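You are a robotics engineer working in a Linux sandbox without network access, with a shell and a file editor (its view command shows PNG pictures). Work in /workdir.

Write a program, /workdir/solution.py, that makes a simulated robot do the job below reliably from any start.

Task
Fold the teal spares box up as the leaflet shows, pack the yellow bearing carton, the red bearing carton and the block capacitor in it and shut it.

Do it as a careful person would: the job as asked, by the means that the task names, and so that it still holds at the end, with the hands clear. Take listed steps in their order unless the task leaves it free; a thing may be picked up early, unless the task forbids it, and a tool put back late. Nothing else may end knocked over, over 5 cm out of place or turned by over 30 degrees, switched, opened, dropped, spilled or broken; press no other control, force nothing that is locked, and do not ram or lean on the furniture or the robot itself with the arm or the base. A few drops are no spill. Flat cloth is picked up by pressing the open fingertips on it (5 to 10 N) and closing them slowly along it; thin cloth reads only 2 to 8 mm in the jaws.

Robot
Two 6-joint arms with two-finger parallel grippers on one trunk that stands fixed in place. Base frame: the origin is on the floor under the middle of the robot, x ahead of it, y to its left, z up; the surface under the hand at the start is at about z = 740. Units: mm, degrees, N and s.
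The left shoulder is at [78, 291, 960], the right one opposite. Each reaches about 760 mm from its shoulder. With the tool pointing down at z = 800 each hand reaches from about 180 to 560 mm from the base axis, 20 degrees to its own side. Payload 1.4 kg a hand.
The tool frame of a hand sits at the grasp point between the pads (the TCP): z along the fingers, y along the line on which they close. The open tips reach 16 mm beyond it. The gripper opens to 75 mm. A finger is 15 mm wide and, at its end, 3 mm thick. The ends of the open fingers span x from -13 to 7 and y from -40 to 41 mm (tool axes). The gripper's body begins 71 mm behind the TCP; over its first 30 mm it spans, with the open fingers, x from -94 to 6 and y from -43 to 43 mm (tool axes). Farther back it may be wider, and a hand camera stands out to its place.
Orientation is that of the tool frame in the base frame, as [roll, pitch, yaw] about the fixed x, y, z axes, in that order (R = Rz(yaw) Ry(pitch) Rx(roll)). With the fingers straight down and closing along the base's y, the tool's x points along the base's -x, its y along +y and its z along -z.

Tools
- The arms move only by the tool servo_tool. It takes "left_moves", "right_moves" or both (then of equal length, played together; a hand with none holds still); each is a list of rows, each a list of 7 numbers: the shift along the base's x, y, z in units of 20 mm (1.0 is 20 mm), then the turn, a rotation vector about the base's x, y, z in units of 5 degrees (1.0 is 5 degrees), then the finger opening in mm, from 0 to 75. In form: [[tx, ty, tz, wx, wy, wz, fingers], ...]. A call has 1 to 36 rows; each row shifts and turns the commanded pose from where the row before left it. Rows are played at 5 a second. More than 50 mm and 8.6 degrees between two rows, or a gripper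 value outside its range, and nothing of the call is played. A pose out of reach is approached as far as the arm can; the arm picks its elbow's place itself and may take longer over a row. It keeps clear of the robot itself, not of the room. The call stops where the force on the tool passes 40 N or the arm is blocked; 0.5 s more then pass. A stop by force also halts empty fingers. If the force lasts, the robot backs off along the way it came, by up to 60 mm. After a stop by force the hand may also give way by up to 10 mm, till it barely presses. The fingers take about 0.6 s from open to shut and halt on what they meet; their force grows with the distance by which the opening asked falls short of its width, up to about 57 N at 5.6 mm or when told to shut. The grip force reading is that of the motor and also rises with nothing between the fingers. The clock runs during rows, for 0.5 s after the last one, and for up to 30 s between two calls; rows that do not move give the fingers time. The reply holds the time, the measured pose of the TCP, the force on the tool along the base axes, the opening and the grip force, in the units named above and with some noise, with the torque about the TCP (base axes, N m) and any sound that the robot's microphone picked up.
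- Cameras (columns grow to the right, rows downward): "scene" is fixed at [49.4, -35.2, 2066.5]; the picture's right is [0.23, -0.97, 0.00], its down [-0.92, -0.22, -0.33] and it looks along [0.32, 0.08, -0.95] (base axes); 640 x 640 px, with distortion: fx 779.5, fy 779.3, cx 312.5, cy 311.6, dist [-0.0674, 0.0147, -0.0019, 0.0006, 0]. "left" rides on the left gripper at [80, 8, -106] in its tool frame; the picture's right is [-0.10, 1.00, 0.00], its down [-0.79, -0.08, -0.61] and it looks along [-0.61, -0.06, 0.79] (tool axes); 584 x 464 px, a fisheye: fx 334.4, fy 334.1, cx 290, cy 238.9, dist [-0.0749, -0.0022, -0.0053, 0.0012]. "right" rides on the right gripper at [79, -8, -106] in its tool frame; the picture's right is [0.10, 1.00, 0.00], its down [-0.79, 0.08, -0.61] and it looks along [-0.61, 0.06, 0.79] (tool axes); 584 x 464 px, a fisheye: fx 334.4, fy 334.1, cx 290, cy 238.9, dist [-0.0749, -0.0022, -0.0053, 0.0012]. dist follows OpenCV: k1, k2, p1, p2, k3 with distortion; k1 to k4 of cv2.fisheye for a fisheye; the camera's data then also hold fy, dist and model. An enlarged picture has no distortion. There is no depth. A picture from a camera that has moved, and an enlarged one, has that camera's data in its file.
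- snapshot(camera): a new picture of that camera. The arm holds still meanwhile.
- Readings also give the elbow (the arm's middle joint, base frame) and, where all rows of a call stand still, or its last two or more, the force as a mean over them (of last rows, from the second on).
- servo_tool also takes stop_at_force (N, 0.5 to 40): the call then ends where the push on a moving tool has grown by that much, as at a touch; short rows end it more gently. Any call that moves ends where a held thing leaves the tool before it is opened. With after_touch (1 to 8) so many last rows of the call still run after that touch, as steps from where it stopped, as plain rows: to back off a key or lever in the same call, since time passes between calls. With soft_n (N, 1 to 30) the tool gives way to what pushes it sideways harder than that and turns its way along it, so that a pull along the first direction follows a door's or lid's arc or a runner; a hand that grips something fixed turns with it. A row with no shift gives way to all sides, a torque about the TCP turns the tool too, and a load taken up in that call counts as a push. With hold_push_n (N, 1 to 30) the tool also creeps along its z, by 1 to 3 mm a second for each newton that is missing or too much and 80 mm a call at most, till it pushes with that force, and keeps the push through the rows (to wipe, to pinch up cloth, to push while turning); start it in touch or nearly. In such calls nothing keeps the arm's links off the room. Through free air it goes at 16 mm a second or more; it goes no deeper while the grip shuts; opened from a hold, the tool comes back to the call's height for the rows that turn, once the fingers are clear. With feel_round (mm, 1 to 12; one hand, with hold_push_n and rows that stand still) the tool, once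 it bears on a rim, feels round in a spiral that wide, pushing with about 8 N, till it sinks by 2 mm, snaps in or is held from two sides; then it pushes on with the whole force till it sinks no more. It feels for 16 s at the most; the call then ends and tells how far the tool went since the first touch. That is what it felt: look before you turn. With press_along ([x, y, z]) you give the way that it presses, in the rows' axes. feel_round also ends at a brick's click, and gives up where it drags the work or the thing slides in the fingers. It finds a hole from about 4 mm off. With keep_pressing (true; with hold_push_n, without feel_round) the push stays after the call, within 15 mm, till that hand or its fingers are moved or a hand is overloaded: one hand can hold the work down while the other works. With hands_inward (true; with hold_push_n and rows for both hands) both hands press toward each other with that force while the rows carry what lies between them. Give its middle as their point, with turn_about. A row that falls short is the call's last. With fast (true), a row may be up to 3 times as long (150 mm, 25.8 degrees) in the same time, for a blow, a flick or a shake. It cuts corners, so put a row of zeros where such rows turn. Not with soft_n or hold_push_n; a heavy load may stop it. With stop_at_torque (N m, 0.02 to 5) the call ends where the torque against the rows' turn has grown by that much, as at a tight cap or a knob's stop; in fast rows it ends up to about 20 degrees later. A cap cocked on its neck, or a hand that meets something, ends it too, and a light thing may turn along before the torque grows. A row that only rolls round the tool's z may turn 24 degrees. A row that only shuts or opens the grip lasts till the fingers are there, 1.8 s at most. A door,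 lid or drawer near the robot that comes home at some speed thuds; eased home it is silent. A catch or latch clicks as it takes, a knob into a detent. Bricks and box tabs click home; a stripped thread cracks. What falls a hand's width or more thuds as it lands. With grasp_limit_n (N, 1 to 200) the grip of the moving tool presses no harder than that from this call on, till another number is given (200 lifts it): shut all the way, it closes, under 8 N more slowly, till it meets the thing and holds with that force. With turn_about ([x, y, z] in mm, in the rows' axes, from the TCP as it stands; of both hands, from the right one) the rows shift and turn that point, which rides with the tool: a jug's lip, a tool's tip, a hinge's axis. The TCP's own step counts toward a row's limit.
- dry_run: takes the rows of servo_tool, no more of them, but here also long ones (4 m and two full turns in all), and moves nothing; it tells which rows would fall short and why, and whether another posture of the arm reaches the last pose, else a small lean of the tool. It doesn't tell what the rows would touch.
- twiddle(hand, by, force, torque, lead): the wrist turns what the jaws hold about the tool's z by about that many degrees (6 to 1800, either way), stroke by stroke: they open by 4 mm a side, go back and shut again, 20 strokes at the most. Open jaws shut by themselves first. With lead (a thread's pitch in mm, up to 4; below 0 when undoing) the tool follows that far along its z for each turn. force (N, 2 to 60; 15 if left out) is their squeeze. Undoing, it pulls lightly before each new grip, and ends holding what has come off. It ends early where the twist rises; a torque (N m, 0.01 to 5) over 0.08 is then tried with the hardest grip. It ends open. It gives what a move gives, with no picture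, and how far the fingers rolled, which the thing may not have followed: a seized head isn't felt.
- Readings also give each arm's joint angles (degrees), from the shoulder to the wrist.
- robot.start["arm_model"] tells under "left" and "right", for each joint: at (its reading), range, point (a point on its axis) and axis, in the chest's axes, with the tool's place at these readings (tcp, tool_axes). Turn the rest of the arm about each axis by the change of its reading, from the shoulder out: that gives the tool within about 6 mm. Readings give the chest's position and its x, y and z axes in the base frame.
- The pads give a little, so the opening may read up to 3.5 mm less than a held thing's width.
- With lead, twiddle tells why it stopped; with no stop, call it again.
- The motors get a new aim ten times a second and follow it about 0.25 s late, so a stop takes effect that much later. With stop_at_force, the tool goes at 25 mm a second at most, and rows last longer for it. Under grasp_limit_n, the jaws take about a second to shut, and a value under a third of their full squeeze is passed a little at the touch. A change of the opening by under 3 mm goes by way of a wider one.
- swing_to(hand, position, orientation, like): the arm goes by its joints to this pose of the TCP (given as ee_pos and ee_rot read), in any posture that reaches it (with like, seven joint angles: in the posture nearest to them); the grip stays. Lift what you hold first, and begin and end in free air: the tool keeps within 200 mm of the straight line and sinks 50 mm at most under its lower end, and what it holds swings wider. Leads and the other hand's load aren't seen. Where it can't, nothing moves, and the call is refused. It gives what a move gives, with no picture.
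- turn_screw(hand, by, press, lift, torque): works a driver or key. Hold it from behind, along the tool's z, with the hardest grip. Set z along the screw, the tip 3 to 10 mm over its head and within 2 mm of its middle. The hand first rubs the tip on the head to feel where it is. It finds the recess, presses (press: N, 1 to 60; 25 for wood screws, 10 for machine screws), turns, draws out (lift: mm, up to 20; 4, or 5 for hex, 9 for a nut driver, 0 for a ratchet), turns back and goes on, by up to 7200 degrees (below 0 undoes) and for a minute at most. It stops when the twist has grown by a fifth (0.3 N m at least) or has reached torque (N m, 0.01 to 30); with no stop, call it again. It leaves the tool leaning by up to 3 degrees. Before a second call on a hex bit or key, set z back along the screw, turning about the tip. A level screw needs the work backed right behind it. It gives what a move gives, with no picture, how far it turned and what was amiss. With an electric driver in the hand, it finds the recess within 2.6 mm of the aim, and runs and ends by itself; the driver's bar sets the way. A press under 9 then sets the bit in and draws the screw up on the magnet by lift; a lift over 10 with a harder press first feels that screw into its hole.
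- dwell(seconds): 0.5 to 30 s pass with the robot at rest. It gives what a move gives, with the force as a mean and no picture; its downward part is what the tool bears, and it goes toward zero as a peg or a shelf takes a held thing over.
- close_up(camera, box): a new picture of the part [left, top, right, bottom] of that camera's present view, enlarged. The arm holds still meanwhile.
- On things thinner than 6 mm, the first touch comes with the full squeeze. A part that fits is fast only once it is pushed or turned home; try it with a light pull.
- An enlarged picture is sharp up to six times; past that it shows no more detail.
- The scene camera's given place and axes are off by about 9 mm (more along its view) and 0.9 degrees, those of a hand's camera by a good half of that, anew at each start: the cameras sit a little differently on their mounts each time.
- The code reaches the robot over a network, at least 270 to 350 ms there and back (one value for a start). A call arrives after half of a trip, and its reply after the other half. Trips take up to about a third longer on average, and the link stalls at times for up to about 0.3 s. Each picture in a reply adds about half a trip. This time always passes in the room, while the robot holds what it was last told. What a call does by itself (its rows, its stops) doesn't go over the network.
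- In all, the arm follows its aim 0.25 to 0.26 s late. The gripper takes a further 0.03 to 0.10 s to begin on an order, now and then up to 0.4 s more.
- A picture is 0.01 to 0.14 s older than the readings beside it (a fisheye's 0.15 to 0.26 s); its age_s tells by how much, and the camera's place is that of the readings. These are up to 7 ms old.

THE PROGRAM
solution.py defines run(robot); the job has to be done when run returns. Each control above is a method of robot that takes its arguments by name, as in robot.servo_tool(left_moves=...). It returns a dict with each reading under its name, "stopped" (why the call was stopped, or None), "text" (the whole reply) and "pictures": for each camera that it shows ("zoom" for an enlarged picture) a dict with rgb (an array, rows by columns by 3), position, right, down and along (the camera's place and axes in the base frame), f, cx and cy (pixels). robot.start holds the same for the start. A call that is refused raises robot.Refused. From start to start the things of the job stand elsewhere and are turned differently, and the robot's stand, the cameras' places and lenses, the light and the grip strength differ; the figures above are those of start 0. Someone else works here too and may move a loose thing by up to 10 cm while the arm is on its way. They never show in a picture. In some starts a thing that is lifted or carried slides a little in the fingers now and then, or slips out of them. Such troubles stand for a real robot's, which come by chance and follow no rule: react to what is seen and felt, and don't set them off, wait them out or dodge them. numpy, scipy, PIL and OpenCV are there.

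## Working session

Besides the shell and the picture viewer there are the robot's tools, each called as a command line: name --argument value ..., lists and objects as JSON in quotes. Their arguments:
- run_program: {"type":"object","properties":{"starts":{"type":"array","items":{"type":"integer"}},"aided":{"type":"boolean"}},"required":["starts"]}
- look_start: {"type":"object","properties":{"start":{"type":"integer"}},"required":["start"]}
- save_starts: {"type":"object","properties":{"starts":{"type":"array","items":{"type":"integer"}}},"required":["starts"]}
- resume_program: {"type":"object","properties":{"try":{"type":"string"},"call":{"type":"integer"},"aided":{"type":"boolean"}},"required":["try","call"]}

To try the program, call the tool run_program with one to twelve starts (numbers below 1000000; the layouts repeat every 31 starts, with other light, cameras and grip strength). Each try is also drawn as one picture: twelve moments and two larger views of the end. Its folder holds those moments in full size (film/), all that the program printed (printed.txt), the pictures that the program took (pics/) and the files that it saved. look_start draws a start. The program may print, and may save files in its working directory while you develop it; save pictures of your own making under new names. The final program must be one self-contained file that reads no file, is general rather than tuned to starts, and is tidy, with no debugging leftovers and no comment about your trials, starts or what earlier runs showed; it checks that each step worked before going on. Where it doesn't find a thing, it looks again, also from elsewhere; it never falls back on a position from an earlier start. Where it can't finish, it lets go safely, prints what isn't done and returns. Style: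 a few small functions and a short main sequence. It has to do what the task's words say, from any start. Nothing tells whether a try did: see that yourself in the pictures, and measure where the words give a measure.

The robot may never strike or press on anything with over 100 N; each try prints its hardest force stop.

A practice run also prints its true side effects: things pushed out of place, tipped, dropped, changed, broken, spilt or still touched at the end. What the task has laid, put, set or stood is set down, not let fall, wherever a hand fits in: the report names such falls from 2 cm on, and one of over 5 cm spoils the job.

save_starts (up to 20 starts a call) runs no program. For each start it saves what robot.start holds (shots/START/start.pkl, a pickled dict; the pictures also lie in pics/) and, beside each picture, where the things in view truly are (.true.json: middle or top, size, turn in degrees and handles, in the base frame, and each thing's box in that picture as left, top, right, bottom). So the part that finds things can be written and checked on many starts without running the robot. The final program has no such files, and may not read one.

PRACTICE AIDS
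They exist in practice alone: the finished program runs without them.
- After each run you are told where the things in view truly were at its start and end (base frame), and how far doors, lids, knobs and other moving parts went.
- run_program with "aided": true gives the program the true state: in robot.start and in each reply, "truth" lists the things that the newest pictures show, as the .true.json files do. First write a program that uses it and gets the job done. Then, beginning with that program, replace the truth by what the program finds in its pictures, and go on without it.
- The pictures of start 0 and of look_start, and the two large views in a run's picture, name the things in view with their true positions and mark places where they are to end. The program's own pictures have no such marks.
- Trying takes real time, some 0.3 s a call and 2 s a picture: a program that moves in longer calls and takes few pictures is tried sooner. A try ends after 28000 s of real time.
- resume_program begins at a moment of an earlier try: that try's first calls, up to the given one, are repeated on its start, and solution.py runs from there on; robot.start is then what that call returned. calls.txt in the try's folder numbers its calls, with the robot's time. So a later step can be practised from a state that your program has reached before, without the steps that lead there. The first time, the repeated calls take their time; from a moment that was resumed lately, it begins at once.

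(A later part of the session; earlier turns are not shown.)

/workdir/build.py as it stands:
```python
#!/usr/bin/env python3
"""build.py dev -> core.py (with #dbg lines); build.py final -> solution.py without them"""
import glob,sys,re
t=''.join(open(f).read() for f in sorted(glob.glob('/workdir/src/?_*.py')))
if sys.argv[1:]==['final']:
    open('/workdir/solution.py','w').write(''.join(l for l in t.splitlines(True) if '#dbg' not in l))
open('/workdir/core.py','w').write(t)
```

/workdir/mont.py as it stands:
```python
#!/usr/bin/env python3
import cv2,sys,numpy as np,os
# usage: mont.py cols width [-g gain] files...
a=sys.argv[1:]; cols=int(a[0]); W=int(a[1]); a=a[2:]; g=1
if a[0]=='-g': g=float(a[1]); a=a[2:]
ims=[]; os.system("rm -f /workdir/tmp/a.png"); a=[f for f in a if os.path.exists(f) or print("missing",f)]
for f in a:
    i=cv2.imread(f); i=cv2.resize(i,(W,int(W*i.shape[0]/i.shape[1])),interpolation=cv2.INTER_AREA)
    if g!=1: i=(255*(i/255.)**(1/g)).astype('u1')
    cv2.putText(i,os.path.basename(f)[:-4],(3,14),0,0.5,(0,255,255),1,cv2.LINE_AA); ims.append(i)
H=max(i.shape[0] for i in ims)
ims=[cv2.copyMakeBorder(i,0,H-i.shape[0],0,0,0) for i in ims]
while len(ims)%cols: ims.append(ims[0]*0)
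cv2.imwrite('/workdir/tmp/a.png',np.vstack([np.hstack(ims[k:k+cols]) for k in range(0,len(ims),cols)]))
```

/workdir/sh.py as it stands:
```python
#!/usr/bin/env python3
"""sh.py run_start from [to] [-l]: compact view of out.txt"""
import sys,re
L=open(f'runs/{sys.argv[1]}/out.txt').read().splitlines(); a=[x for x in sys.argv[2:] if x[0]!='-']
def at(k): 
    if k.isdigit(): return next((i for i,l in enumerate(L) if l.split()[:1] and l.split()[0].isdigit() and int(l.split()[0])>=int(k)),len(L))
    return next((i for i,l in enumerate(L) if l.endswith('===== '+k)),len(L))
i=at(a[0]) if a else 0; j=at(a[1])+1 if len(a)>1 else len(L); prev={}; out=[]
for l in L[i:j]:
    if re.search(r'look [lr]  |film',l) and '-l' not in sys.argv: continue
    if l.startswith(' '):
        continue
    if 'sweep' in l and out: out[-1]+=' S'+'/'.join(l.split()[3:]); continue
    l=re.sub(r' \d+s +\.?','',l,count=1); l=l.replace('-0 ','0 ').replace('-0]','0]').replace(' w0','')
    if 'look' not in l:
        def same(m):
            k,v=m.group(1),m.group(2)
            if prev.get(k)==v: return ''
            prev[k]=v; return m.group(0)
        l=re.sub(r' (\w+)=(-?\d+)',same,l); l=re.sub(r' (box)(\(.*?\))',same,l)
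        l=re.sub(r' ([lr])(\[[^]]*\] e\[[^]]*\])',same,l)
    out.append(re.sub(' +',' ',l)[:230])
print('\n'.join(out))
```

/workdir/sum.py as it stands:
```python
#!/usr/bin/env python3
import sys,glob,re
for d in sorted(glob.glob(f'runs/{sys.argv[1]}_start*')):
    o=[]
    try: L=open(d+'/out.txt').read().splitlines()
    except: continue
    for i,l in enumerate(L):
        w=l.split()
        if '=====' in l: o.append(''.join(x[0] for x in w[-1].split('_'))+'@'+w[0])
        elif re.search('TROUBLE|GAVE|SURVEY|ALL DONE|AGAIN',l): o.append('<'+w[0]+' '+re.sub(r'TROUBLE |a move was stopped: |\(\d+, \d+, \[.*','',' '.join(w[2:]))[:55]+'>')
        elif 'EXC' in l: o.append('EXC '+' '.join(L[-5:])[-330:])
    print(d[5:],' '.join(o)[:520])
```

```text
truly, at the start (base frame, mm): teal spares box middle [467.0, -171.0, 741.0], turned -85.0 degrees; bearing carton middle [292.0, 84.0, 748.0], turned -123.0 degrees; teal spares box inside top [469.0, -171.0, 743.0], turned -85.0 degrees; bearing carton middle [400.0, 79.0, 748.0], turned -147.0 degrees; block capacitor middle [462.0, -390.0, 750.0], turned 5.0 degrees; teal spares box right front ear middle [379.0, -280.0, 741.0], turned to -0.0 degrees (shut 90.0, open 0.0); teal spares box inner wall middle [317.0, -184.0, 741.0], turned to 0.0 degrees (shut 90.0, open 0.0); teal spares box wall top middle [344.0, -182.0, 741.0], turned to -0.0 degrees (shut 90.0, open 0.0); teal spares box front wall middle [372.0, -179.0, 741.0], turned to -0.0 degrees (shut 90.0, open 0.0); teal spares box left front ear middle [361.0, -79.0, 741.0], turned to -0.0 degrees (shut 90.0, open 0.0); teal spares box right side middle [476.0, -271.0, 741.0], turned to -0.0 degrees (shut 90.0, open 0.0); teal spares box left side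 middle [458.0, -70.0, 741.0], turned to -0.0 degrees (shut 90.0, open 0.0); teal spares box right back ear middle [571.0, -262.0, 741.0], turned to 0.0 degrees (shut 90.0, open 0.0); teal spares box back wall middle [562.0, -162.0, 741.0], turned to -0.0 degrees (shut 90.0, open 0.0); teal spares box left back ear middle [553.0, -62.0, 741.0], turned to 0.0 degrees (shut 90.0, open 0.0); teal spares box right lid wing middle [664.0, -244.0, 741.0], turned to 0.0 degrees (shut 90.0, open 0.0)
truly, at the end (base frame, mm): teal spares box middle [367.0, 93.0, 741.0], turned -177.0 degrees; teal spares box inside top [367.0, 91.0, 743.0], turned -177.0 degrees; teal spares box wall top middle [363.0, 161.0, 790.0], turned to 85.5 degrees (shut 90.0, open 0.0); teal spares box front wall middle [363.0, 165.0, 766.0], turned to 89.4 degrees (shut 90.0, open 0.0); teal spares box inner wall middle [363.0, 158.0, 766.0], turned to 93.6 degrees (shut 90.0, open 0.0); teal spares box left front ear middle [410.0, 164.0, 766.0], turned to 89.6 degrees (shut 90.0, open 0.0); teal spares box lid middle [367.0, 86.0, 788.0], turned to 93.8 degrees (shut 90.0, open 0.0); teal spares box right lid wing middle [297.0, 84.0, 770.0], turned to 94.7 degrees (shut 90.0, open 0.0); teal spares box right side middle [290.0, 88.0, 766.0], turned to 89.5 degrees (shut 90.0, open 0.0); teal spares box left lid wing middle [437.0, 92.0, 770.0], turned to 95.4 degrees (shut 90.0, open 0.0); teal spares box left side middle [443.0, 97.0, 766.0], turned to 89.5 degrees (shut 90.0, open 0.0); teal spares box right back ear middle [321.0, 22.0, 766.0], turned to 89.4 degrees (shut 90.0, open 0.0); teal spares box back wall middle [371.0, 20.0, 766.0], turned to 87.5 degrees (shut 90.0, open 0.0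); teal spares box left back ear middle [420.0, 27.0, 766.0], turned to 89.4 degrees (shut 90.0, open 0.0); box leaflet middle [667.0, 217.0, 873.0], turned -90.0 degrees
truly, parts that move: teal spares box right front ear turns from 90 (shut) to 0 (open) degrees: -0 at the start, -20 to 155.2 on the way, 89.6 at the end; teal spares box inner wall turns from 90 (shut) to 0 (open) degrees: 0 at the start, 0 to 110.6 on the way, 93.6 at the end; teal spares box wall top turns from 90 (shut) to 0 (open) degrees: -0 at the start, -0.2 to 97.6 on the way, 85.5 at the end; teal spares box front wall turns from 90 (shut) to 0 (open) degrees: -0 at the start, -0.1 to 90.8 on the way, 89.4 at the end; teal spares box left front ear turns from 90 (shut) to 0 (open) degrees: -0 at the start, -18.2 to 154.9 on the way, 89.6 at the end; teal spares box right side turns from 90 (shut) to 0 (open) degrees: -0 at the start, -0 to 143.2 on the way, 89.5 at the end; teal spares box left side turns from 90 (shut) to 0 (open) degrees: -0 at the start, -0 to 142.6 on the way, 89.5 at the end; teal spares box right back ear turns from 90 (shut) to 0 (open) degrees: 0 at the start, -18.9 to 155.5 on the way, 89.4 at the end

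start 185: the program ran to its end; ended at 960 s after 431 calls; force stops 0; side effects: none; picture: runs/057_start185/film.png
truly, at the start (base frame, mm): teal spares box middle [319.0, -86.0, 741.0], turned -103.0 degrees; bearing carton middle [411.0, 148.0, 748.0], turned -113.0 degrees; teal spares box inside top [320.0, -86.0, 743.0], turned -103.0 degrees; bearing carton middle [548.0, 320.0, 748.0], turned 16.0 degrees; block capacitor middle [657.0, -267.0, 750.0], turned 81.0 degrees; teal spares box left side middle [342.0, 12.0, 741.0], turned to -0.0 degrees (shut 90.0, open 0.0); teal spares box left front ear middle [247.0, 34.0, 741.0], turned to -0.0 degrees (shut 90.0, open 0.0); teal spares box right side middle [296.0, -184.0, 741.0], turned to -0.0 degrees (shut 90.0, open 0.0); teal spares box right back ear middle [389.0, -206.0, 741.0], turned to 0.0 degrees (shut 90.0, open 0.0); teal spares box right front ear middle [201.0, -162.0, 741.0], turned to -0.0 degrees (shut 90.0, open 0.0); teal spares box back wall middle [412.0, -108.0, 741.0], turned to -0.0 degrees (shut 90.0, open 0.0); teal spares box front wall middle [225.0, -64.0, 741.0], turned to -0.0 degrees (shut 90.0, open 0.0); teal spares box left back ear middle [434.0, -10.0, 741.0], turned to 0.0 degrees (shut 90.0, open 0.0); teal spares box wall top middle [199.0, -58.0, 741.0], turned to -0.0 degrees (shut 90.0, open 0.0); teal spares box inner wall middle [173.0, -52.0, 741.0], turned to -0.0 degrees (shut 90.0, open 0.0); teal spares box right lid wing middle [483.0, -217.0, 741.0], turned to 0.0 degrees (shut 90.0, open 0.0)
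truly, at the end (base frame, mm): teal spares box middle [358.0, 104.0, 741.0], turned -170.0 degrees; teal spares box inside top [358.0, 103.0, 743.0], turned -170.0 degrees; teal spares box wall top middle [346.0, 172.0, 790.0], turned to 89.6 degrees (shut 90.0, open 0.0); teal spares box front wall middle [346.0, 175.0, 766.0], turned to 89.4 degrees (shut 90.0, open 0.0); teal spares box inner wall middle [347.0, 168.0, 766.0], turned to 89.6 degrees (shut 90.0, open 0.0); teal spares box left front ear middle [393.0, 180.0, 765.0], turned to 89.6 degrees (shut 90.0, open 0.0); teal spares box lid flap middle [348.0, 164.0, 764.0], turned to 84.8 degrees (shut 90.0, open 0.0); teal spares box right front ear middle [300.0, 164.0, 766.0], turned to 89.6 degrees (shut 90.0, open 0.0); teal spares box lid middle [359.0, 97.0, 787.0], turned to 94.9 degrees (shut 90.0, open 0.0); teal spares box left side middle [434.0, 117.0, 766.0], turned to 90.1 degrees (shut 90.0, open 0.0); teal spares box left lid wing middle [429.0, 112.0, 768.0], turned to 92.8 degrees (shut 90.0, open 0.0); teal spares box right side middle [283.0, 91.0, 766.0], turned to 89.7 degrees (shut 90.0, open 0.0); teal spares box right lid wing middle [290.0, 88.0, 769.0], turned to 95.4 degrees (shut 90.0, open 0.0); teal spares box left back ear middle [419.0, 45.0, 765.0], turned to 89.4 degrees (shut 90.0, open 0.0); teal spares box back wall middle [371.0, 33.0, 766.0], turned to 87.5 degrees (shut 90.0, open 0.0); teal spares box right back ear middle [321.0, 28.0, 766.0], turned to 89.4 degrees (shut 90.0, open 0.0)
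truly, parts that move: teal spares box left side turns from 90 (shut) to 0 (open) degrees: -0 at the start, -0.1 to 145.8 on the way, 90.1 at the end; teal spares box left front ear turns from 90 (shut) to 0 (open) degrees: -0 at the start, -26.9 to 154.6 on the way, 89.6 at the end; teal spares box right side turns from 90 (shut) to 0 (open) degrees: -0 at the start, -0 to 143.5 on the way, 89.7 at the end; teal spares box right back ear turns from 90 (shut) to 0 (open) degrees: 0 at the start, -18.6 to 155 on the way, 89.4 at the end; teal spares box right front ear turns from 90 (shut) to 0 (open) degrees: -0 at the start, -20.7 to 155.4 on the way, 89.6 at the end; teal spares box back wall turns from 90 (shut) to 0 (open) degrees: -0 at the start, -1 to 90.5 on the way, 87.5 at the end; teal spares box front wall turns from 90 (shut) to 0 (open) degrees: -0 at the start, -0.9 to 90.6 on the way, 89.4 at the end; teal spares box left back ear turns from 90 (shut) to 0 (open) degrees: 0 at the start, -26.8 to 152.2 on the way, 89.4 at the end

start 189: the program ran to its end; ended at 1060 s after 473 calls; force stops 2, the hardest at 40 N; side effects: none; picture: runs/057_start189/film.png
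truly, at the start (base frame, mm): teal spares box middle [350.0, -139.0, 741.0], turned -38.0 degrees; bearing carton middle [588.0, 133.0, 748.0], turned 49.0 degrees; teal spares box inside top [351.0, -138.0, 743.0], turned -38.0 degrees; bearing carton middle [298.0, 204.0, 748.0], turned 45.0 degrees; block capacitor middle [705.0, -292.0, 750.0], turned -10.0 degrees; teal spares box left lid wing middle [394.0, 66.0, 741.0], turned to 0.0 degrees (shut 90.0, open 0.0); teal spares box left back ear middle [329.0, -2.0, 741.0], turned to 0.0 degrees (shut 90.0, open 0.0); teal spares box lid middle [464.0, 8.0, 741.0], turned to 0.0 degrees (shut 90.0, open 0.0); teal spares box back wall middle [408.0, -63.0, 741.0], turned to -0.0 degrees (shut 90.0, open 0.0); teal spares box left side middle [270.0, -78.0, 741.0], turned to -0.0 degrees (shut 90.0, open 0.0); teal spares box front wall middle [291.0, -215.0, 741.0], turned to -0.0 degrees (shut 90.0, open 0.0); teal spares box wall top middle [275.0, -237.0, 741.0], turned to -0.0 degrees (shut 90.0, open 0.0); teal spares box lid flap middle [516.0, 76.0, 741.0], turned to 0.0 degrees (shut 90.0, open 0.0); teal spares box inner wall middle [258.0, -258.0, 741.0], turned to 0.0 degrees (shut 90.0, open 0.0); teal spares box left front ear middle [211.0, -155.0, 741.0], turned to -0.0 degrees (shut 90.0, open 0.0); teal spares box right front ear middle [370.0, -278.0, 741.0], turned to -0.0 degrees (shut 90.0, open 0.0)
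truly, at the end (base frame, mm): teal spares box middle [360.0, 96.0, 741.0], turned -174.0 degrees; teal spares box inside top [361.0, 94.0, 743.0], turned -174.0 degrees; teal spares box wall top middle [354.0, 164.0, 790.0], turned to 89.4 degrees (shut 90.0, open 0.0); teal spares box front wall middle [353.0, 167.0, 766.0], turned to 89.4 degrees (shut 90.0, open 0.0); teal spares box inner wall middle [354.0, 160.0, 766.0], turned to 89.7 degrees (shut 90.0, open 0.0); teal spares box right front ear middle [307.0, 159.0, 766.0], turned to 89.6 degrees (shut 90.0, open 0.0); teal spares box lid flap middle [355.0, 156.0, 765.0], turned to 85.0 degrees (shut 90.0, open 0.0); teal spares box left front ear middle [401.0, 168.0, 766.0], turned to 89.6 degrees (shut 90.0, open 0.0); teal spares box lid middle [361.0, 89.0, 787.0], turned to 94.6 degrees (shut 90.0, open 0.0); teal spares box right side middle [284.0, 88.0, 766.0], turned to 89.6 degrees (shut 90.0, open 0.0); teal spares box right lid wing middle [290.0, 84.0, 769.0], turned to 91.0 degrees (shut 90.0, open 0.0); teal spares box left side middle [437.0, 103.0, 766.0], turned to 89.6 degrees (shut 90.0, open 0.0); teal spares box left lid wing middle [432.0, 98.0, 769.0], turned to 92.0 degrees (shut 90.0, open 0.0); teal spares box right back ear middle [318.0, 23.0, 766.0], turned to 89.4 degrees (shut 90.0, open 0.0); teal spares box back wall middle [368.0, 23.0, 766.0], turned to 87.5 degrees (shut 90.0, open 0.0); teal spares box left back ear middle [417.0, 32.0, 766.0], turned to 89.4 degrees (shut 90.0, open 0.0)
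truly, parts that move: teal spares box left lid wing turns from 90 (shut) to 0 (open) degrees: 0 at the start, 0 to 172 on the way, 92 at the end; teal spares box left back ear turns from 90 (shut) to 0 (open) degrees: 0 at the start, -27.8 to 153 on the way, 89.4 at the end; teal spares box lid turns from 90 (shut) to 0 (open) degrees: 0 at the start, -0.3 to 94.7 on the way, 94.6 at the end; teal spares box back wall turns from 90 (shut) to 0 (open) degrees: -0 at the start, -2.2 to 90.5 on the way, 87.5 at the end; teal spares box left side turns from 90 (shut) to 0 (open) degrees: -0 at the start, -0.1 to 146.1 on the way, 89.6 at the end; teal spares box front wall turns from 90 (shut) to 0 (open) degrees: -0 at the start, -2.4 to 90.6 on the way, 89.4 at the end; teal spares box wall top turns from 90 (shut) to 0 (open) degrees: -0 at the start, -0.2 to 97.6 on the way, 89.4 at the end; teal spares box lid flap turns from 90 (shut) to 0 (open) degrees: 0 at the start, 0 to 113.2 on the way, 85 at the end

start 212: the program ran to its end; ended at 648 s after 291 calls; force stops 1, the hardest at 40 N; side effects: none; picture: runs/057_start212/film.png
truly, at the start (base frame, mm): teal spares box middle [324.0, -62.0, 741.0], turned -88.0 degrees; bearing carton middle [445.0, 252.0, 748.0], turned 147.0 degrees; teal spares box inside top [326.0, -62.0, 743.0], turned -88.0 degrees; bearing carton middle [433.0, 146.0, 748.0], turned 50.0 degrees; block capacitor middle [558.0, -224.0, 750.0], turned 92.0 degrees; teal spares box right side middle [328.0, -163.0, 741.0], turned to -0.0 degrees (shut 90.0, open 0.0); teal spares box right back ear middle [424.0, -158.0, 741.0], turned to 0.0 degrees (shut 90.0, open 0.0); teal spares box left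 side middle [320.0, 39.0, 741.0], turned to -0.0 degrees (shut 90.0, open 0.0); teal spares box back wall middle [420.0, -58.0, 741.0], turned to -0.0 degrees (shut 90.0, open 0.0); teal spares box left back ear middle [415.0, 42.0, 741.0], turned to 0.0 degrees (shut 90.0, open 0.0); teal spares box left front ear middle [223.0, 34.0, 741.0], turned to -0.0 degrees (shut 90.0, open 0.0); teal spares box right front ear middle [231.0, -166.0, 741.0], turned to -0.0 degrees (shut 90.0, open 0.0); teal spares box right lid wing middle [517.0, -144.0, 741.0], turned to 0.0 degrees (shut 90.0, open 0.0); teal spares box front wall middle [229.0, -66.0, 741.0], turned to -0.0 degrees (shut 90.0, open 0.0); teal spares box lid middle [510.0, -54.0, 741.0], turned to 0.0 degrees (shut 90.0, open 0.0); teal spares box wall top middle [201.0, -67.0, 741.0], turned to -0.0 degrees (shut 90.0, open 0.0)
truly, at the end (base frame, mm): teal spares box middle [370.0, -54.0, 741.0], turned -118.0 degrees; bearing carton middle [445.0, 252.0, 748.0], turned 147.0 degrees; teal spares box inside top [371.0, -55.0, 743.0], turned -118.0 degrees; bearing carton middle [377.0, 314.0, 748.0], turned 95.0 degrees; block capacitor middle [522.0, -405.0, 750.0], turned 76.0 degrees; teal spares box right back ear middle [414.0, -172.0, 765.0], turned to -6.6 degrees (shut 90.0, open 0.0); teal spares box right side middle [332.0, -124.0, 766.0], turned to 84.9 degrees (shut 90.0, open 0.0); teal spares box right lid wing middle [493.0, -224.0, 742.0], turned to 0.4 degrees (shut 90.0, open 0.0); teal spares box left front ear middle [331.0, 79.0, 750.0], turned to 0.2 degrees (shut 90.0, open 0.0); teal spares box right front ear middle [245.0, -81.0, 765.0], turned to -8.3 degrees (shut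 90.0, open 0.0); teal spares box back wall middle [454.0, -100.0, 741.0], turned to 0.0 degrees (shut 90.0, open 0.0); teal spares box left side middle [417.0, 33.0, 750.0], turned to 20.9 degrees (shut 90.0, open 0.0); teal spares box lid middle [534.0, -143.0, 741.0], turned to -0.0 degrees (shut 90.0, open 0.0); teal spares box inner wall middle [238.0, 17.0, 742.0], turned to -0.0 degrees (shut 90.0, open 0.0); teal spares box wall top middle [262.0, 4.0, 742.0], turned to -0.0 degrees (shut 90.0, open 0.0); teal spares box front wall middle [286.0, -9.0, 742.0], turned to 0.2 degrees (shut 90.0, open 0.0)
truly, parts that move: teal spares box right side turns from 90 (shut) to 0 (open) degrees: -0 at the start, -0.1 to 143.2 on the way, 84.9 at the end; teal spares box right back ear turns from 90 (shut) to 0 (open) degrees: 0 at the start, -17.7 to 0.5 on the way, -6.6 at the end; teal spares box left side turns from 90 (shut) to 0 (open) degrees: -0 at the start, -0.1 to 48.7 on the way, 20.9 at the end; teal spares box back wall turns from 90 (shut) to 0 (open) degrees: -0 at the start, -0.1 to 0.2 on the way, 0 at the end; teal spares box left back ear turns from 90 (shut) to 0 (open) degrees: 0 at the start, 0 to 0.3 on the way, 0.3 at the end; teal spares box left front ear turns from 90 (shut) to 0 (open) degrees: -0 at the start, -0 to 0.3 on the way, 0.2 at the end; teal spares box right front ear turns from 90 (shut) to 0 (open) degrees: -0 at the start, -19.9 to 0.3 on the way, -8.3 at the end; teal spares box right lid wing turns from 90 (shut) to 0 (open) degrees: 0 at the start, 0 to 0.5 on the way, 0.4 at the end
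```

```bash
cd /workdir; ./build.py final; ./sum.py 057; grep -h leaflet runs/057_*/out.txt | cut -c1-150
```

```text
057_start167 b@12 rs@76 ls@118 lbe@139 rbe@152 lfe@165 rfe@178 fw@219 lw@260 rw@290 f@314 y@333 r@345 bc@357 l@414 <414 ALL DONE>
057_start169 b@15 rs@68 ls@119 lbe@139 rbe@152 lfe@165 rfe@178 fw@218 lw@257 rw@289 f@313 y@336 r@348 bc@360 l@418 <418 ALL DONE>
057_start171 b@12 <67 stopped in row 4 (right hand): the force on the tool pa> rs@105 ls@147 lbe@167 rbe@180 lfe@193 rfe@206 fw@247 lw@294 rw@325 f@350 y@363 r@375 bc@387 l@443 <443 ALL DONE>
057_start172 b@13 rs@66 ls@106 lbe@126 rbe@139 lfe@152 rfe@165 fw@206 lw@247 rw@279 <303 AGAIN> f@315 y@327 <335 stopped in row 8 (left hand): the held thing left the t> <339 AGAIN> r@353 bc@365 l@415 <415 ALL DONE>
057_start174 b@12 rs@78 ls@120 lbe@140 rbe@153 lfe@166 rfe@179 fw@221 lw@260 rw@291 <315 AGAIN> f@327 <329 the yellow bearing carton was not gripped (148, 0.0, [1> <331 AGAIN> y@354 r@366 bc@378 l@432 <432 ALL DONE>
057_start175 b@13 rs@84 ls@125 lbe@145 rbe@158 lfe@171 rfe@184 <192 stopped in row 1 (left hand): the force on the tool pas> <195 AGAIN> <229 stopped in row 3 (left hand): the held thing left the t> <232 AGAIN> <236 the box is not where it was (119, 0.9, [601, 611, 56, 6> <239 AGAIN> <270 a panel would not bend far enough (160, 0.3, [12, 86])> <273 AGAIN> <273 GAVE UP front_wall a panel would not bend far enough>
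057_start176 b@12 rs@115 ls@157 lbe@177 rbe@190 lfe@203 rfe@216 fw@257 lw@295 rw@327 <352 AGAIN> f@364 y@390 r@402 bc@414 l@465 <465 ALL DONE>
057_start177 b@14 rs@66 ls@109 lbe@129 rbe@142 lfe@155 rfe@168 fw@209 lw@248 <255 stopped in row 2 (right hand): the force on the tool pa> rw@290 <314 AGAIN> f@326 y@341 r@355 bc@367 l@421 <421 ALL DONE>
057_start178 b@14 rs@105 ls@147 lbe@167 rbe@180 lfe@193 rfe@206 fw@249 lw@289 rw@321 f@345 y@359 r@371 bc@383 l@434 <434 ALL DONE>
057_start185 b@13 <24 the yellow bearing carton was not gripped (166, 0.5, [1> <26 AGAIN> rs@100 ls@142 lbe@162 rbe@175 lfe@188 rfe@201 fw@242 lw@281 rw@312 f@336 y@350 r@362 bc@374 l@429 <429 ALL DONE>
057_start189 b@13 <78 stopped in row 5 (right hand): the force on the tool pa> <89 stopped in row 5 (right hand): the force on the tool pa> rs@127 ls@169 lbe@189 rbe@202 lfe@215 rfe@228 fw@269 lw@309 rw@339 <364 AGAIN> f@376 y@388 r@402 bc@414 l@471 <471 ALL DONE>
057_start212 b@19 <49 the box is not where it was (38, 8.8, [319, 319, 213, 8> <56 the box does not show as expected (24, 8.4, [175, 175, > <69 the box is not where it was (52, 7.9, [225, 225, 202, 1> <74 the box is not where it was (101, 6.0, [201, 202, 163, > <79 the box is not where it was (55, 10.5, [285, 285, 261, > <84 the box is not where it was (44, 10.9, [251, 251, 246])> <87 the blank cannot be reached with both hands (73, 13.0, > <90 the blank cannot be reached with both hands (69, 15.7, > <95 the box is not where it
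414 922s leaflet (13, 750.0, 293.0, -88.0)
418 919s leaflet (314, 759.0, 232.0, -89.0)
443 958s leaflet (32, 698.0, 338.0, -88.0)
415 928s leaflet (14, 731.0, 243.0, -92.0)
432 950s leaflet (328, 804.0, 347.0, -87.0)
273 601s leaflet
465 1010s leaflet (15, 678.0, 330.0, -89.0)
421 941s leaflet (342, 723.0, 302.0, -92.0)
434 984s leaflet (9, 667.0, 217.0, -90.0)
429 952s leaflet (351, 755.0, 234.0, -90.0)
471 1052s leaflet (14, 796.0, 181.0, -92.0)
289 635s leaflet (26, 708.0, 232.0, -80.0)
```

```bash
cd /workdir; ./sh.py 057_start175 184 273 | cut -c1-175
```

```text
184look l 212 0.0 [1] [365.8 45.6 -81.5] off [-2.3 0.2 -1.1 -0.6 -0.5 0.5] ls=87 lfe=89 lbe=88 rs=85 rfe=88 rbe=88
184===== right_front_ear
185 l[-142 0 62] e[0 0 2] w74 r[328 -86 146] e[1 -1 1] w75 box(367,60,1,-79,t0) lfe=88 rfe=88 ls=87 rs=85 lbe=88 rbe=88 
186look l 137 0.0 [1] [365.5 46.5 -81.5] off [-2.3 0.1 -1.0 -0.6 -0.5 0.4] ls=87 lfe=88 lbe=88 rs=85 rfe=89 rbe=88
187 l[-141 -1 10] e[0 -1 0] w74 
188 l[-141 1 2] e[0 1 1] w74 F[0 0 -18] 
188felt [0.7 0.4 1.0] [0.1 0.2 0.1]
189 l[-141 1 3] e[0 0 0] w74 F[0 0 -18] 
190 l[-141 0 3] e[-3 -1 0] w64 F[1 0 -18] box(366,61,1,-79,t0) 
191 l[-138 -4 23] e[-6 -4 2] w52 F[6 0 -25] iw=32 wt=13 lfe=104 ls=91 
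192 l[-149 -8 28] e[-12 -8 -31] w48 box(367,57,1,-79,t0) iw=10 lfe=93 rs=84 ls=87 stopped in row 1 (left hand): the force on the tool passed its limit at 40 N (the readings ar
192TROUBLE a move was stopped: stopped in row 1 (left hand): the force on the tool passed its limit at 40 N (the readings are from after the stop); the commanded pose is now t
194 l[-138 -3 75] e[11 5 -10] w60 r[329 -88 145] e[1 -2 0] w75 box(367,55,1,-79,t0) lfe=92 
195look l 116 0.1 [27 27 31] [365.1 43.6 -80.9] off [-2.2 0.3 -0.9 -1.2 -0.3 -0.2] ls=89 lfe=94 lbe=87 rs=85 rfe=90 rbe=88
195AGAIN
198 l[-143 0 60] e[-2 0 -1] w74 r[324 -89 145] e[0 -2 0] w75 
199look l 135 0.1 [13] [367.5 41.1 -80.7] off [-2.3 0.2 -1.1 -0.7 -0.3 -0.2] ls=88 lfe=92 lbe=87 rs=85 rfe=88 rbe=88
200 l[-143 0 10] e[-1 0 0] w74 
201 l[-141 1 2] e[0 1 1] w74 F[0 0 -18] 
201felt [0.5 0.3 0.9] [0.0 0.1 0.0]
202 l[-142 1 2] e[0 0 0] w74 F[0 0 -18] 
203 l[-141 0 3] e[-2 0 1] w62 F[1 0 -18] box(367,57,1,-78,t0) iw=11 
204 l[-137 -3 21] e[-5 -3 1] w51 F[6 0 -25] box(367,56,0,-78,t0) iw=49 wt=9 lfe=106 ls=92 
205 l[-138 0 59] e[0 0 -1] w75 box(369,50,1,-78,t0) iw=20 lfe=92 ls=87 
206 l[-183 1 63] e[0 1 -1] r[38 0 65] e[-2 0 1] 
207look r 166 0.1 [12] [367.2 39.1 -80.7] off [-2.7 -0.0 0.5 3.7 -0.4 -2.9] iw=21 ls=87 lfe=92 lbe=88 rs=85 rfe=88 rbe=88
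208 r[38 -2 11] e[-2 -2 0] 
209 r[35 -4 5] e[-5 -4 2] F[0 0 -22] box(369,50,0,-78,t0) 
210look l 163 0.1 [5] [368.0 37.1 -80.8] off [-2.4 0.3 -1.5 -0.7 -0.5 -0.0] iw=23 ls=87 lfe=92 lbe=88 rs=85 rfe=88 rbe=88
211 l[-185 0 10] e[-2 0 -1] r[34 -3 5] e[-4 -3 2] F[0 0 -22] 
212 l[-184 0 2] e[-1 0 0] F[0 0 -2] F[0 0 -22] 
213 l[-171 -1 3] e[4 -1 0] F[3 0 -1] r[33 -4 5] e[-5 -4 2] F[-2 0 -22] iw=21 
214 l[-162 -1 25] e[6 -1 2] F[4 0 1] F[-2 0 -22] iw=30 wt=5 fw=6  S12/15/1.0
215 l[-152 -2 45] e[5 -2 1] F[3 0 1] r[33 -5 4] e[-5 -4 1] F[-2 0 -22] iw=35 wt=7 fw=13  S27/29/0.9
216 l[-140 -2 63] e[2 -2 2] F[2 0 1] r[33 -6 3] e[-5 -5 1] F[-1 0 -22] iw=38 wt=9 fw=22  S41/43/0.8
217 l[-131 -2 74] e[-1 -2 2] w16 F[2 0 1] r[33 -4 5] e[-5 -4 2] F[-1 0 -22] iw=41 wt=10 fw=34  S55/55/0.8
218 l[-115 -2 79] e[1 -2 4] w28 F[2 0 1] F[-1 0 -22] iw=46 wt=12 fw=46  S67/68/0.8
219 l[-99 -1 79] e[1 -1 5] w44 F[2 0 0] r[33 -5 4] e[-5 -4 2] F[-1 0 -22] iw=44 wt=11 fw=64  S80/80/0.8
220 l[-85 0 78] e[4 0 6] w46 F[2 0 0] r[33 -4 5] e[-5 -4 2] F[-1 0 -22] iw=41 wt=10 fw=76  S86/86/0.8
221 l[-66 1 68] e[13 1 2] w46 F[6 0 -4] r[32 -4 5] e[-6 -3 2] F[-3 0 -22] iw=44 wt=12 fw=91 rfe=91  S36/59/1.0
222 l[-59 2 52] e[3 2 -3] w46 F[1 0 -7] r[33 -5 4] e[-5 -4 1] F[-1 0 -22] wt=15 iw=74  S77/84/0.8
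223 l[-62 1 38] e[-6 1 -5] w43 F[-1 0 -5] r[34 -4 4] e[-4 -3 2] F[1 0 -22] wt=12 iw=111 fw=87 rfe=89 rs=85  S102/119/0.8
224 l[-64 1 31] e[-4 1 1] w37 F[-4 0 -3] r[34 -3 5] e[-4 -3 2] F[2 0 -22] iw=130 fw=90 lfe=90 rfe=90 rs=86  S137/142/0.8
225 l[-64 1 31] e[1 1 4] w34 F[-5 0 -2] r[35 -3 5] e[-3 -2 2] F[2 0 -22] iw=131 wt=13 rs=87  S150/142/0.8
226 l[-64 1 30] e[0 1 4] w34 F[-5 0 -2] r[35 -3 5] e[-3 -3 2] F[3 0 -22] iw=132 wt=14  S150/143/0.9
227 l[-64 1 30] e[0 1 3] w34 F[-6 0 -2] F[3 0 -22]  S150/145/1.0
228 l[-65 1 29] e[-1 1 3] w34 F[-6 0 -2] F[3 0 -22] wt=15  S150/147/1.1
229 l[-58 -2 29] e[9 -2 4] w34 F[-3 0 -5] r[25 5 14] e[-13 5 12] F[1 0 -22] box(368,50,0,-78,t0) iw=131 rs=88 ls=88 stopped in row 3 (left hand): the held thing left the tool;
229TROUBLE a move was stopped: stopped in row 3 (left hand): the held thing left the tool; the commanded pose is now the measured one (163, 0.1, [5])
231 l[-61 -1 81] e[-2 1 -4] w46 r[35 -9 76] e[7 -10 -9] w12 box(368,59,34,-77,t11) iw=108 wt=10 fw=78 lfe=89 rfe=88 rs=87 bw=3 ls=87 lid=3 
232look l 57 7.6 [176 176 180 52 52 62 14 32] [365.6 37.5 -80.0] off [-2.2 0.2 -1.1 -1.0 -0.6 0.1] fw=51 wt=52 iw=62 ls=31 lfe=32 lbe=88 rs=82 rfe=90 rbe=88
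232AGAIN
235 l[-183 0 64] e[0 0 0] w45 r[41 -2 64] e[1 -2 -1] box(343,154,20,-77,t7) iw=114 wt=2 fw=49 rfe=87 lid=2 bw=2 
236look r 119 0.9 [601 611 56 68] [349.7 142.8 -80.9] off [-2.7 0.3 0.8 3.9 -0.0 -2.8] fw=53 wt=44 iw=53 ls=60 lfe=21 lbe=87 rs=82 rfe=90 rbe=83
236TROUBLE the box is not where it was (119, 0.9, [601, 611, 56, 68])
238 l[-76 -4 85] e[0 0 0] w57 r[151 -4 85] e[1 1 0] w12 box(344,149,1,-77,t0) iw=78 wt=4 fw=50 
239look l 189 0.0 [27 86 50 30 30] [346.8 140.1 -79.6] off [-2.1 0.2 -1.2 -0.9 -0.7 0.5] fw=48 wt=35 iw=48 ls=87 lfe=18 lbe=87 rs=85 rfe=90 rbe=85
239AGAIN
239drag left side left 90 0 58.6
240 l[-1 76 74] e[-1 0 -1] w50 r[420 -93 146] e[0 1 1] w75 box(361,139,0,-83,t0) wt=7 fw=52 rs=84 
241look l 141 0.2 [112 127 18] [364.4 126.9 -85.9] off [-2.2 0.3 -1.2 -1.1 -0.5 0.4] fw=50 wt=35 iw=52 ls=88 lfe=18 lbe=86 rs=85 rfe=90 rbe=86
242 l[-1 77 26] e[-1 0 0] w50 
243 l[-1 76 24] e[-1 0 -2] w2 box(360,140,1,-84,t0) ls=89 
244 l[75 67 26] e[-1 1 0] w2 box(361,59,1,-80,t1) 
245 l[-1 76 75] e[-1 -1 0] w40 box(361,59,1,-80,t0) ls=87 
246look l 198 0.3 [6] [357.6 47.2 -82.5] off [-2.2 0.4 -1.1 -1.0 -0.6 0.4] fw=49 wt=35 iw=52 ls=88 lfe=17 lbe=87 rs=85 rfe=90 rbe=87
247 l[-183 -1 64] e[-1 -1 0] r[40 -1 63] e[0 -1 -1] 
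248look r 138 0.3 [16] [359.0 47.7 -82.0] off [-2.7 -0.1 0.8 3.6 -0.2 -3.0] fw=49 wt=36 iw=51 ls=88 lfe=19 lbe=88 rs=85 rfe=88 rbe=88
249 r[40 -2 10] e[0 -2 -1] 
250 r[37 -3 4] e[-3 -3 1] F[0 0 -22] box(361,59,0,-80,t0) 
251look l 160 0.3 [12 86] [359.8 48.9 -82.3] off [-2.1 0.3 -1.0 -1.1 -0.5 0.6] fw=50 wt=32 iw=53 ls=88 lfe=86 lbe=88 rs=85 rfe=88 rbe=88
252 l[-72 -1 35] e[-1 -1 -1] w74 r[37 -4 4] e[-4 -3 1] F[0 0 -22] 
253 l[-47 0 55] e[14 0 10] w75 F[5 0 4] r[35 -5 4] e[-6 -4 1] F[-2 0 -22] fw=77 rfe=88  S22/49/1.0
254 l[-36 1 57] e[4 1 3] w75 F[4 0 1] r[36 -5 3] e[-5 -5 1] F[-2 0 -22] fw=90 lfe=90 rfe=90  S60/60/0.8
255 l[-67 2 42] e[-10 2 -4] w45 F[-2 0 -7] r[37 -4 4] e[-4 -3 1] F[1 0 -22] iw=110 wt=9 fw=66 rfe=88 rs=89 ls=89 
256 l[-64 0 41] e[-8 0 2] w44 F[-3 0 -6] r[37 -3 4] e[-4 -3 1] F[1 0 -22] iw=114 wt=6 fw=70 lfe=95 rfe=94 rs=91 ls=91  S18/16/1.0
257 l[-61 0 40] e[-3 0 8] w44 F[-4 0 -5] F[2 0 -22] iw=116 wt=5 fw=74 lfe=98 rfe=97 rs=92 ls=92  S34/17/1.0
258 w44 F[-6 0 -6] F[3 0 -22] lfe=97 rfe=92 rs=91  S35/19/1.3
259 l[-62 1 40] e[-3 1 8] w43 F[-7 0 -7] r[38 -4 4] e[-3 -3 1] F[4 0 -22] iw=117 rfe=93  S37/20/1.6
260 l[-62 1 39] e[-2 1 8] w43 F[-9 0 -8] r[37 -3 4] e[-4 -3 2] F[4 0 -22] iw=118 wt=4 fw=75 rfe=94  S38/20/1.9
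261 l[-61 1 39] e[-2 1 8] w43 F[-10 0 -10] F[5 0 -22] iw=119 wt=3 fw=76  S38/21/2.2
262 l[-61 1 39] e[-1 1 8] w43 F[-12 0 -11] F[6 0 -22] fw=77  S39/22/2.5
263 l[-60 1 38] e[0 1 7] w43 F[-12 0 -11] F[6 0 -22] iw=120 wt=2  S40/23/2.6
264 w43 F[-12 0 -11] F[6 0 -22] box(361,60,0,-80,t0) fw=78  S41/24/2.6
265 l[-59 1 37] e[1 1 7] w43 F[-13 0 -11] F[6 0 -22] iw=121 fw=79 rfe=95 rs=92  S42/25/2.6
266 l[-59 1 37] e[2 1 7] w43 F[-13 0 -11] F[6 0 -22] rfe=94 rs=91  S43/25/2.6
267 l[-59 2 36] e[2 2 7] w42 F[-13 0 -11] F[6 0 -22] iw=122 fw=80  S43/26/2.6
268 l[-58 2 36] e[2 2 7] w41 F[-13 0 -10] F[6 0 -22] iw=123 fw=81  S44/27/2.6
269 l[-58 1 35] e[3 1 6] w41 F[-13 0 -10] F[6 0 -22] lfe=96  S45/28/2.6
270 l[-58 1 34] e[4 1 6] w41 F[-13 0 -10] F[7 0 -22] iw=124 fw=82 rfe=93  S46/29/2.6
270TROUBLE a panel would not bend far enough (160, 0.3, [12, 86])
272 l[-58 2 85] e[-1 1 0] w53 r[36 -4 84] e[-1 0 -1] w12 box(364,42,0,-80,t0) iw=78 wt=5 fw=52 lfe=92 rfe=92 rs=85 ls=87 
273look l 151 0.1 [64 64 12] [361.3 30.5 -82.8] off [-2.1 0.4 -1.0 -1.0 -0.7 0.6] fw=49 wt=31 iw=54 ls=87 lfe=86 lbe=88 rs=86 rfe=87 rbe=88
```

```bash
cd /workdir; grep -E "look|ends|TROUBLE" runs/057_start212/out.txt | head -16 | cut -c1-190; cd runs/057_start212/pics; ls *.png | head -22 | tr '\n' ' '; /workdir/mont.py 4 420 000_scene.png 000_left.png 000_right.png $(ls *zoom.png | sed -n '1p;4p') $(ls *_right.png | sed -n '2,3p') $(ls *_left.png | sed -n '2p')
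```

```text
4 6s ends left [array([132.8, 229.5]), array([406. , 203.3])]
6 9s ends left [None, array([405.7, 203.3])]
9 12s ends left [array([132.8, 229.5]), None]
12 16s ends left [array([132.8, 229.5]), array([405.8, 203.7])]
13 16s look l 134 1.5 [48] [308.9 -58.8 2.1] off [-1.0 0.1 1.0 2.7 -2.9 0.1] 
16 23s ends right [array([166.4, 218.2]), array([422.9, 239.9])]
18 26s ends right [array([166.3, 218.2]), array([423. , 240.1])]
19 26s look r 160 0.6 [19] [324.3 -49.5 3.0] off [1.5 -0.4 0.4 -2.4 -1.3 -0.7] 
49 84s look l 38 8.8 [319 319 213 86] [221.9 -17.2 -13.4] off [1.4 0.2 0.7 2.8 -2.8 1.1] rs=97
49 84s TROUBLE the box is not where it was (38, 8.8, [319, 319, 213, 86])
52 89s look l 50 13.6 [261 261 281 68] [220.0 -17.1 -13.2] off [1.5 0.1 0.6 2.7 -2.9 1.4] rs=65
56 101s TROUBLE the box does not show as expected (24, 8.4, [175, 175, 177])
59 106s look l 129 11.8 [254 254 245 0] [321.2 -47.3 3.1] off [1.5 0.1 0.5 2.7 -2.7 1.4] 
61 110s look l 88 9.5 [199 199 207] [322.4 -47.3 3.6] off [1.3 -0.1 0.7 2.7 -2.7 1.0] 
62 110s look r 99 1.1 [27] [324.7 -50.3 4.5] off [1.8 -0.7 0.6 -2.5 -1.6 -2.0] 
67 121s look r 97 0.7 [16] [321.8 -66.2 -7.8] off [1.8 -0.7 0.3 -2.4 -1.6 -2.1] 
000_left.png 000_right.png 000_scene.png 005_zoom.png 007_zoom.png 008_left.png 011_zoom.png 012_left.png 014_zoom.png 015_left.png 019_zoom.png 022_zoom.png 023_right.png 024_left.png 025_right.png 028_left.png 030_right.png 033_left.png 044_left.png 047_right.png 058_right.png 061_left.png 
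```

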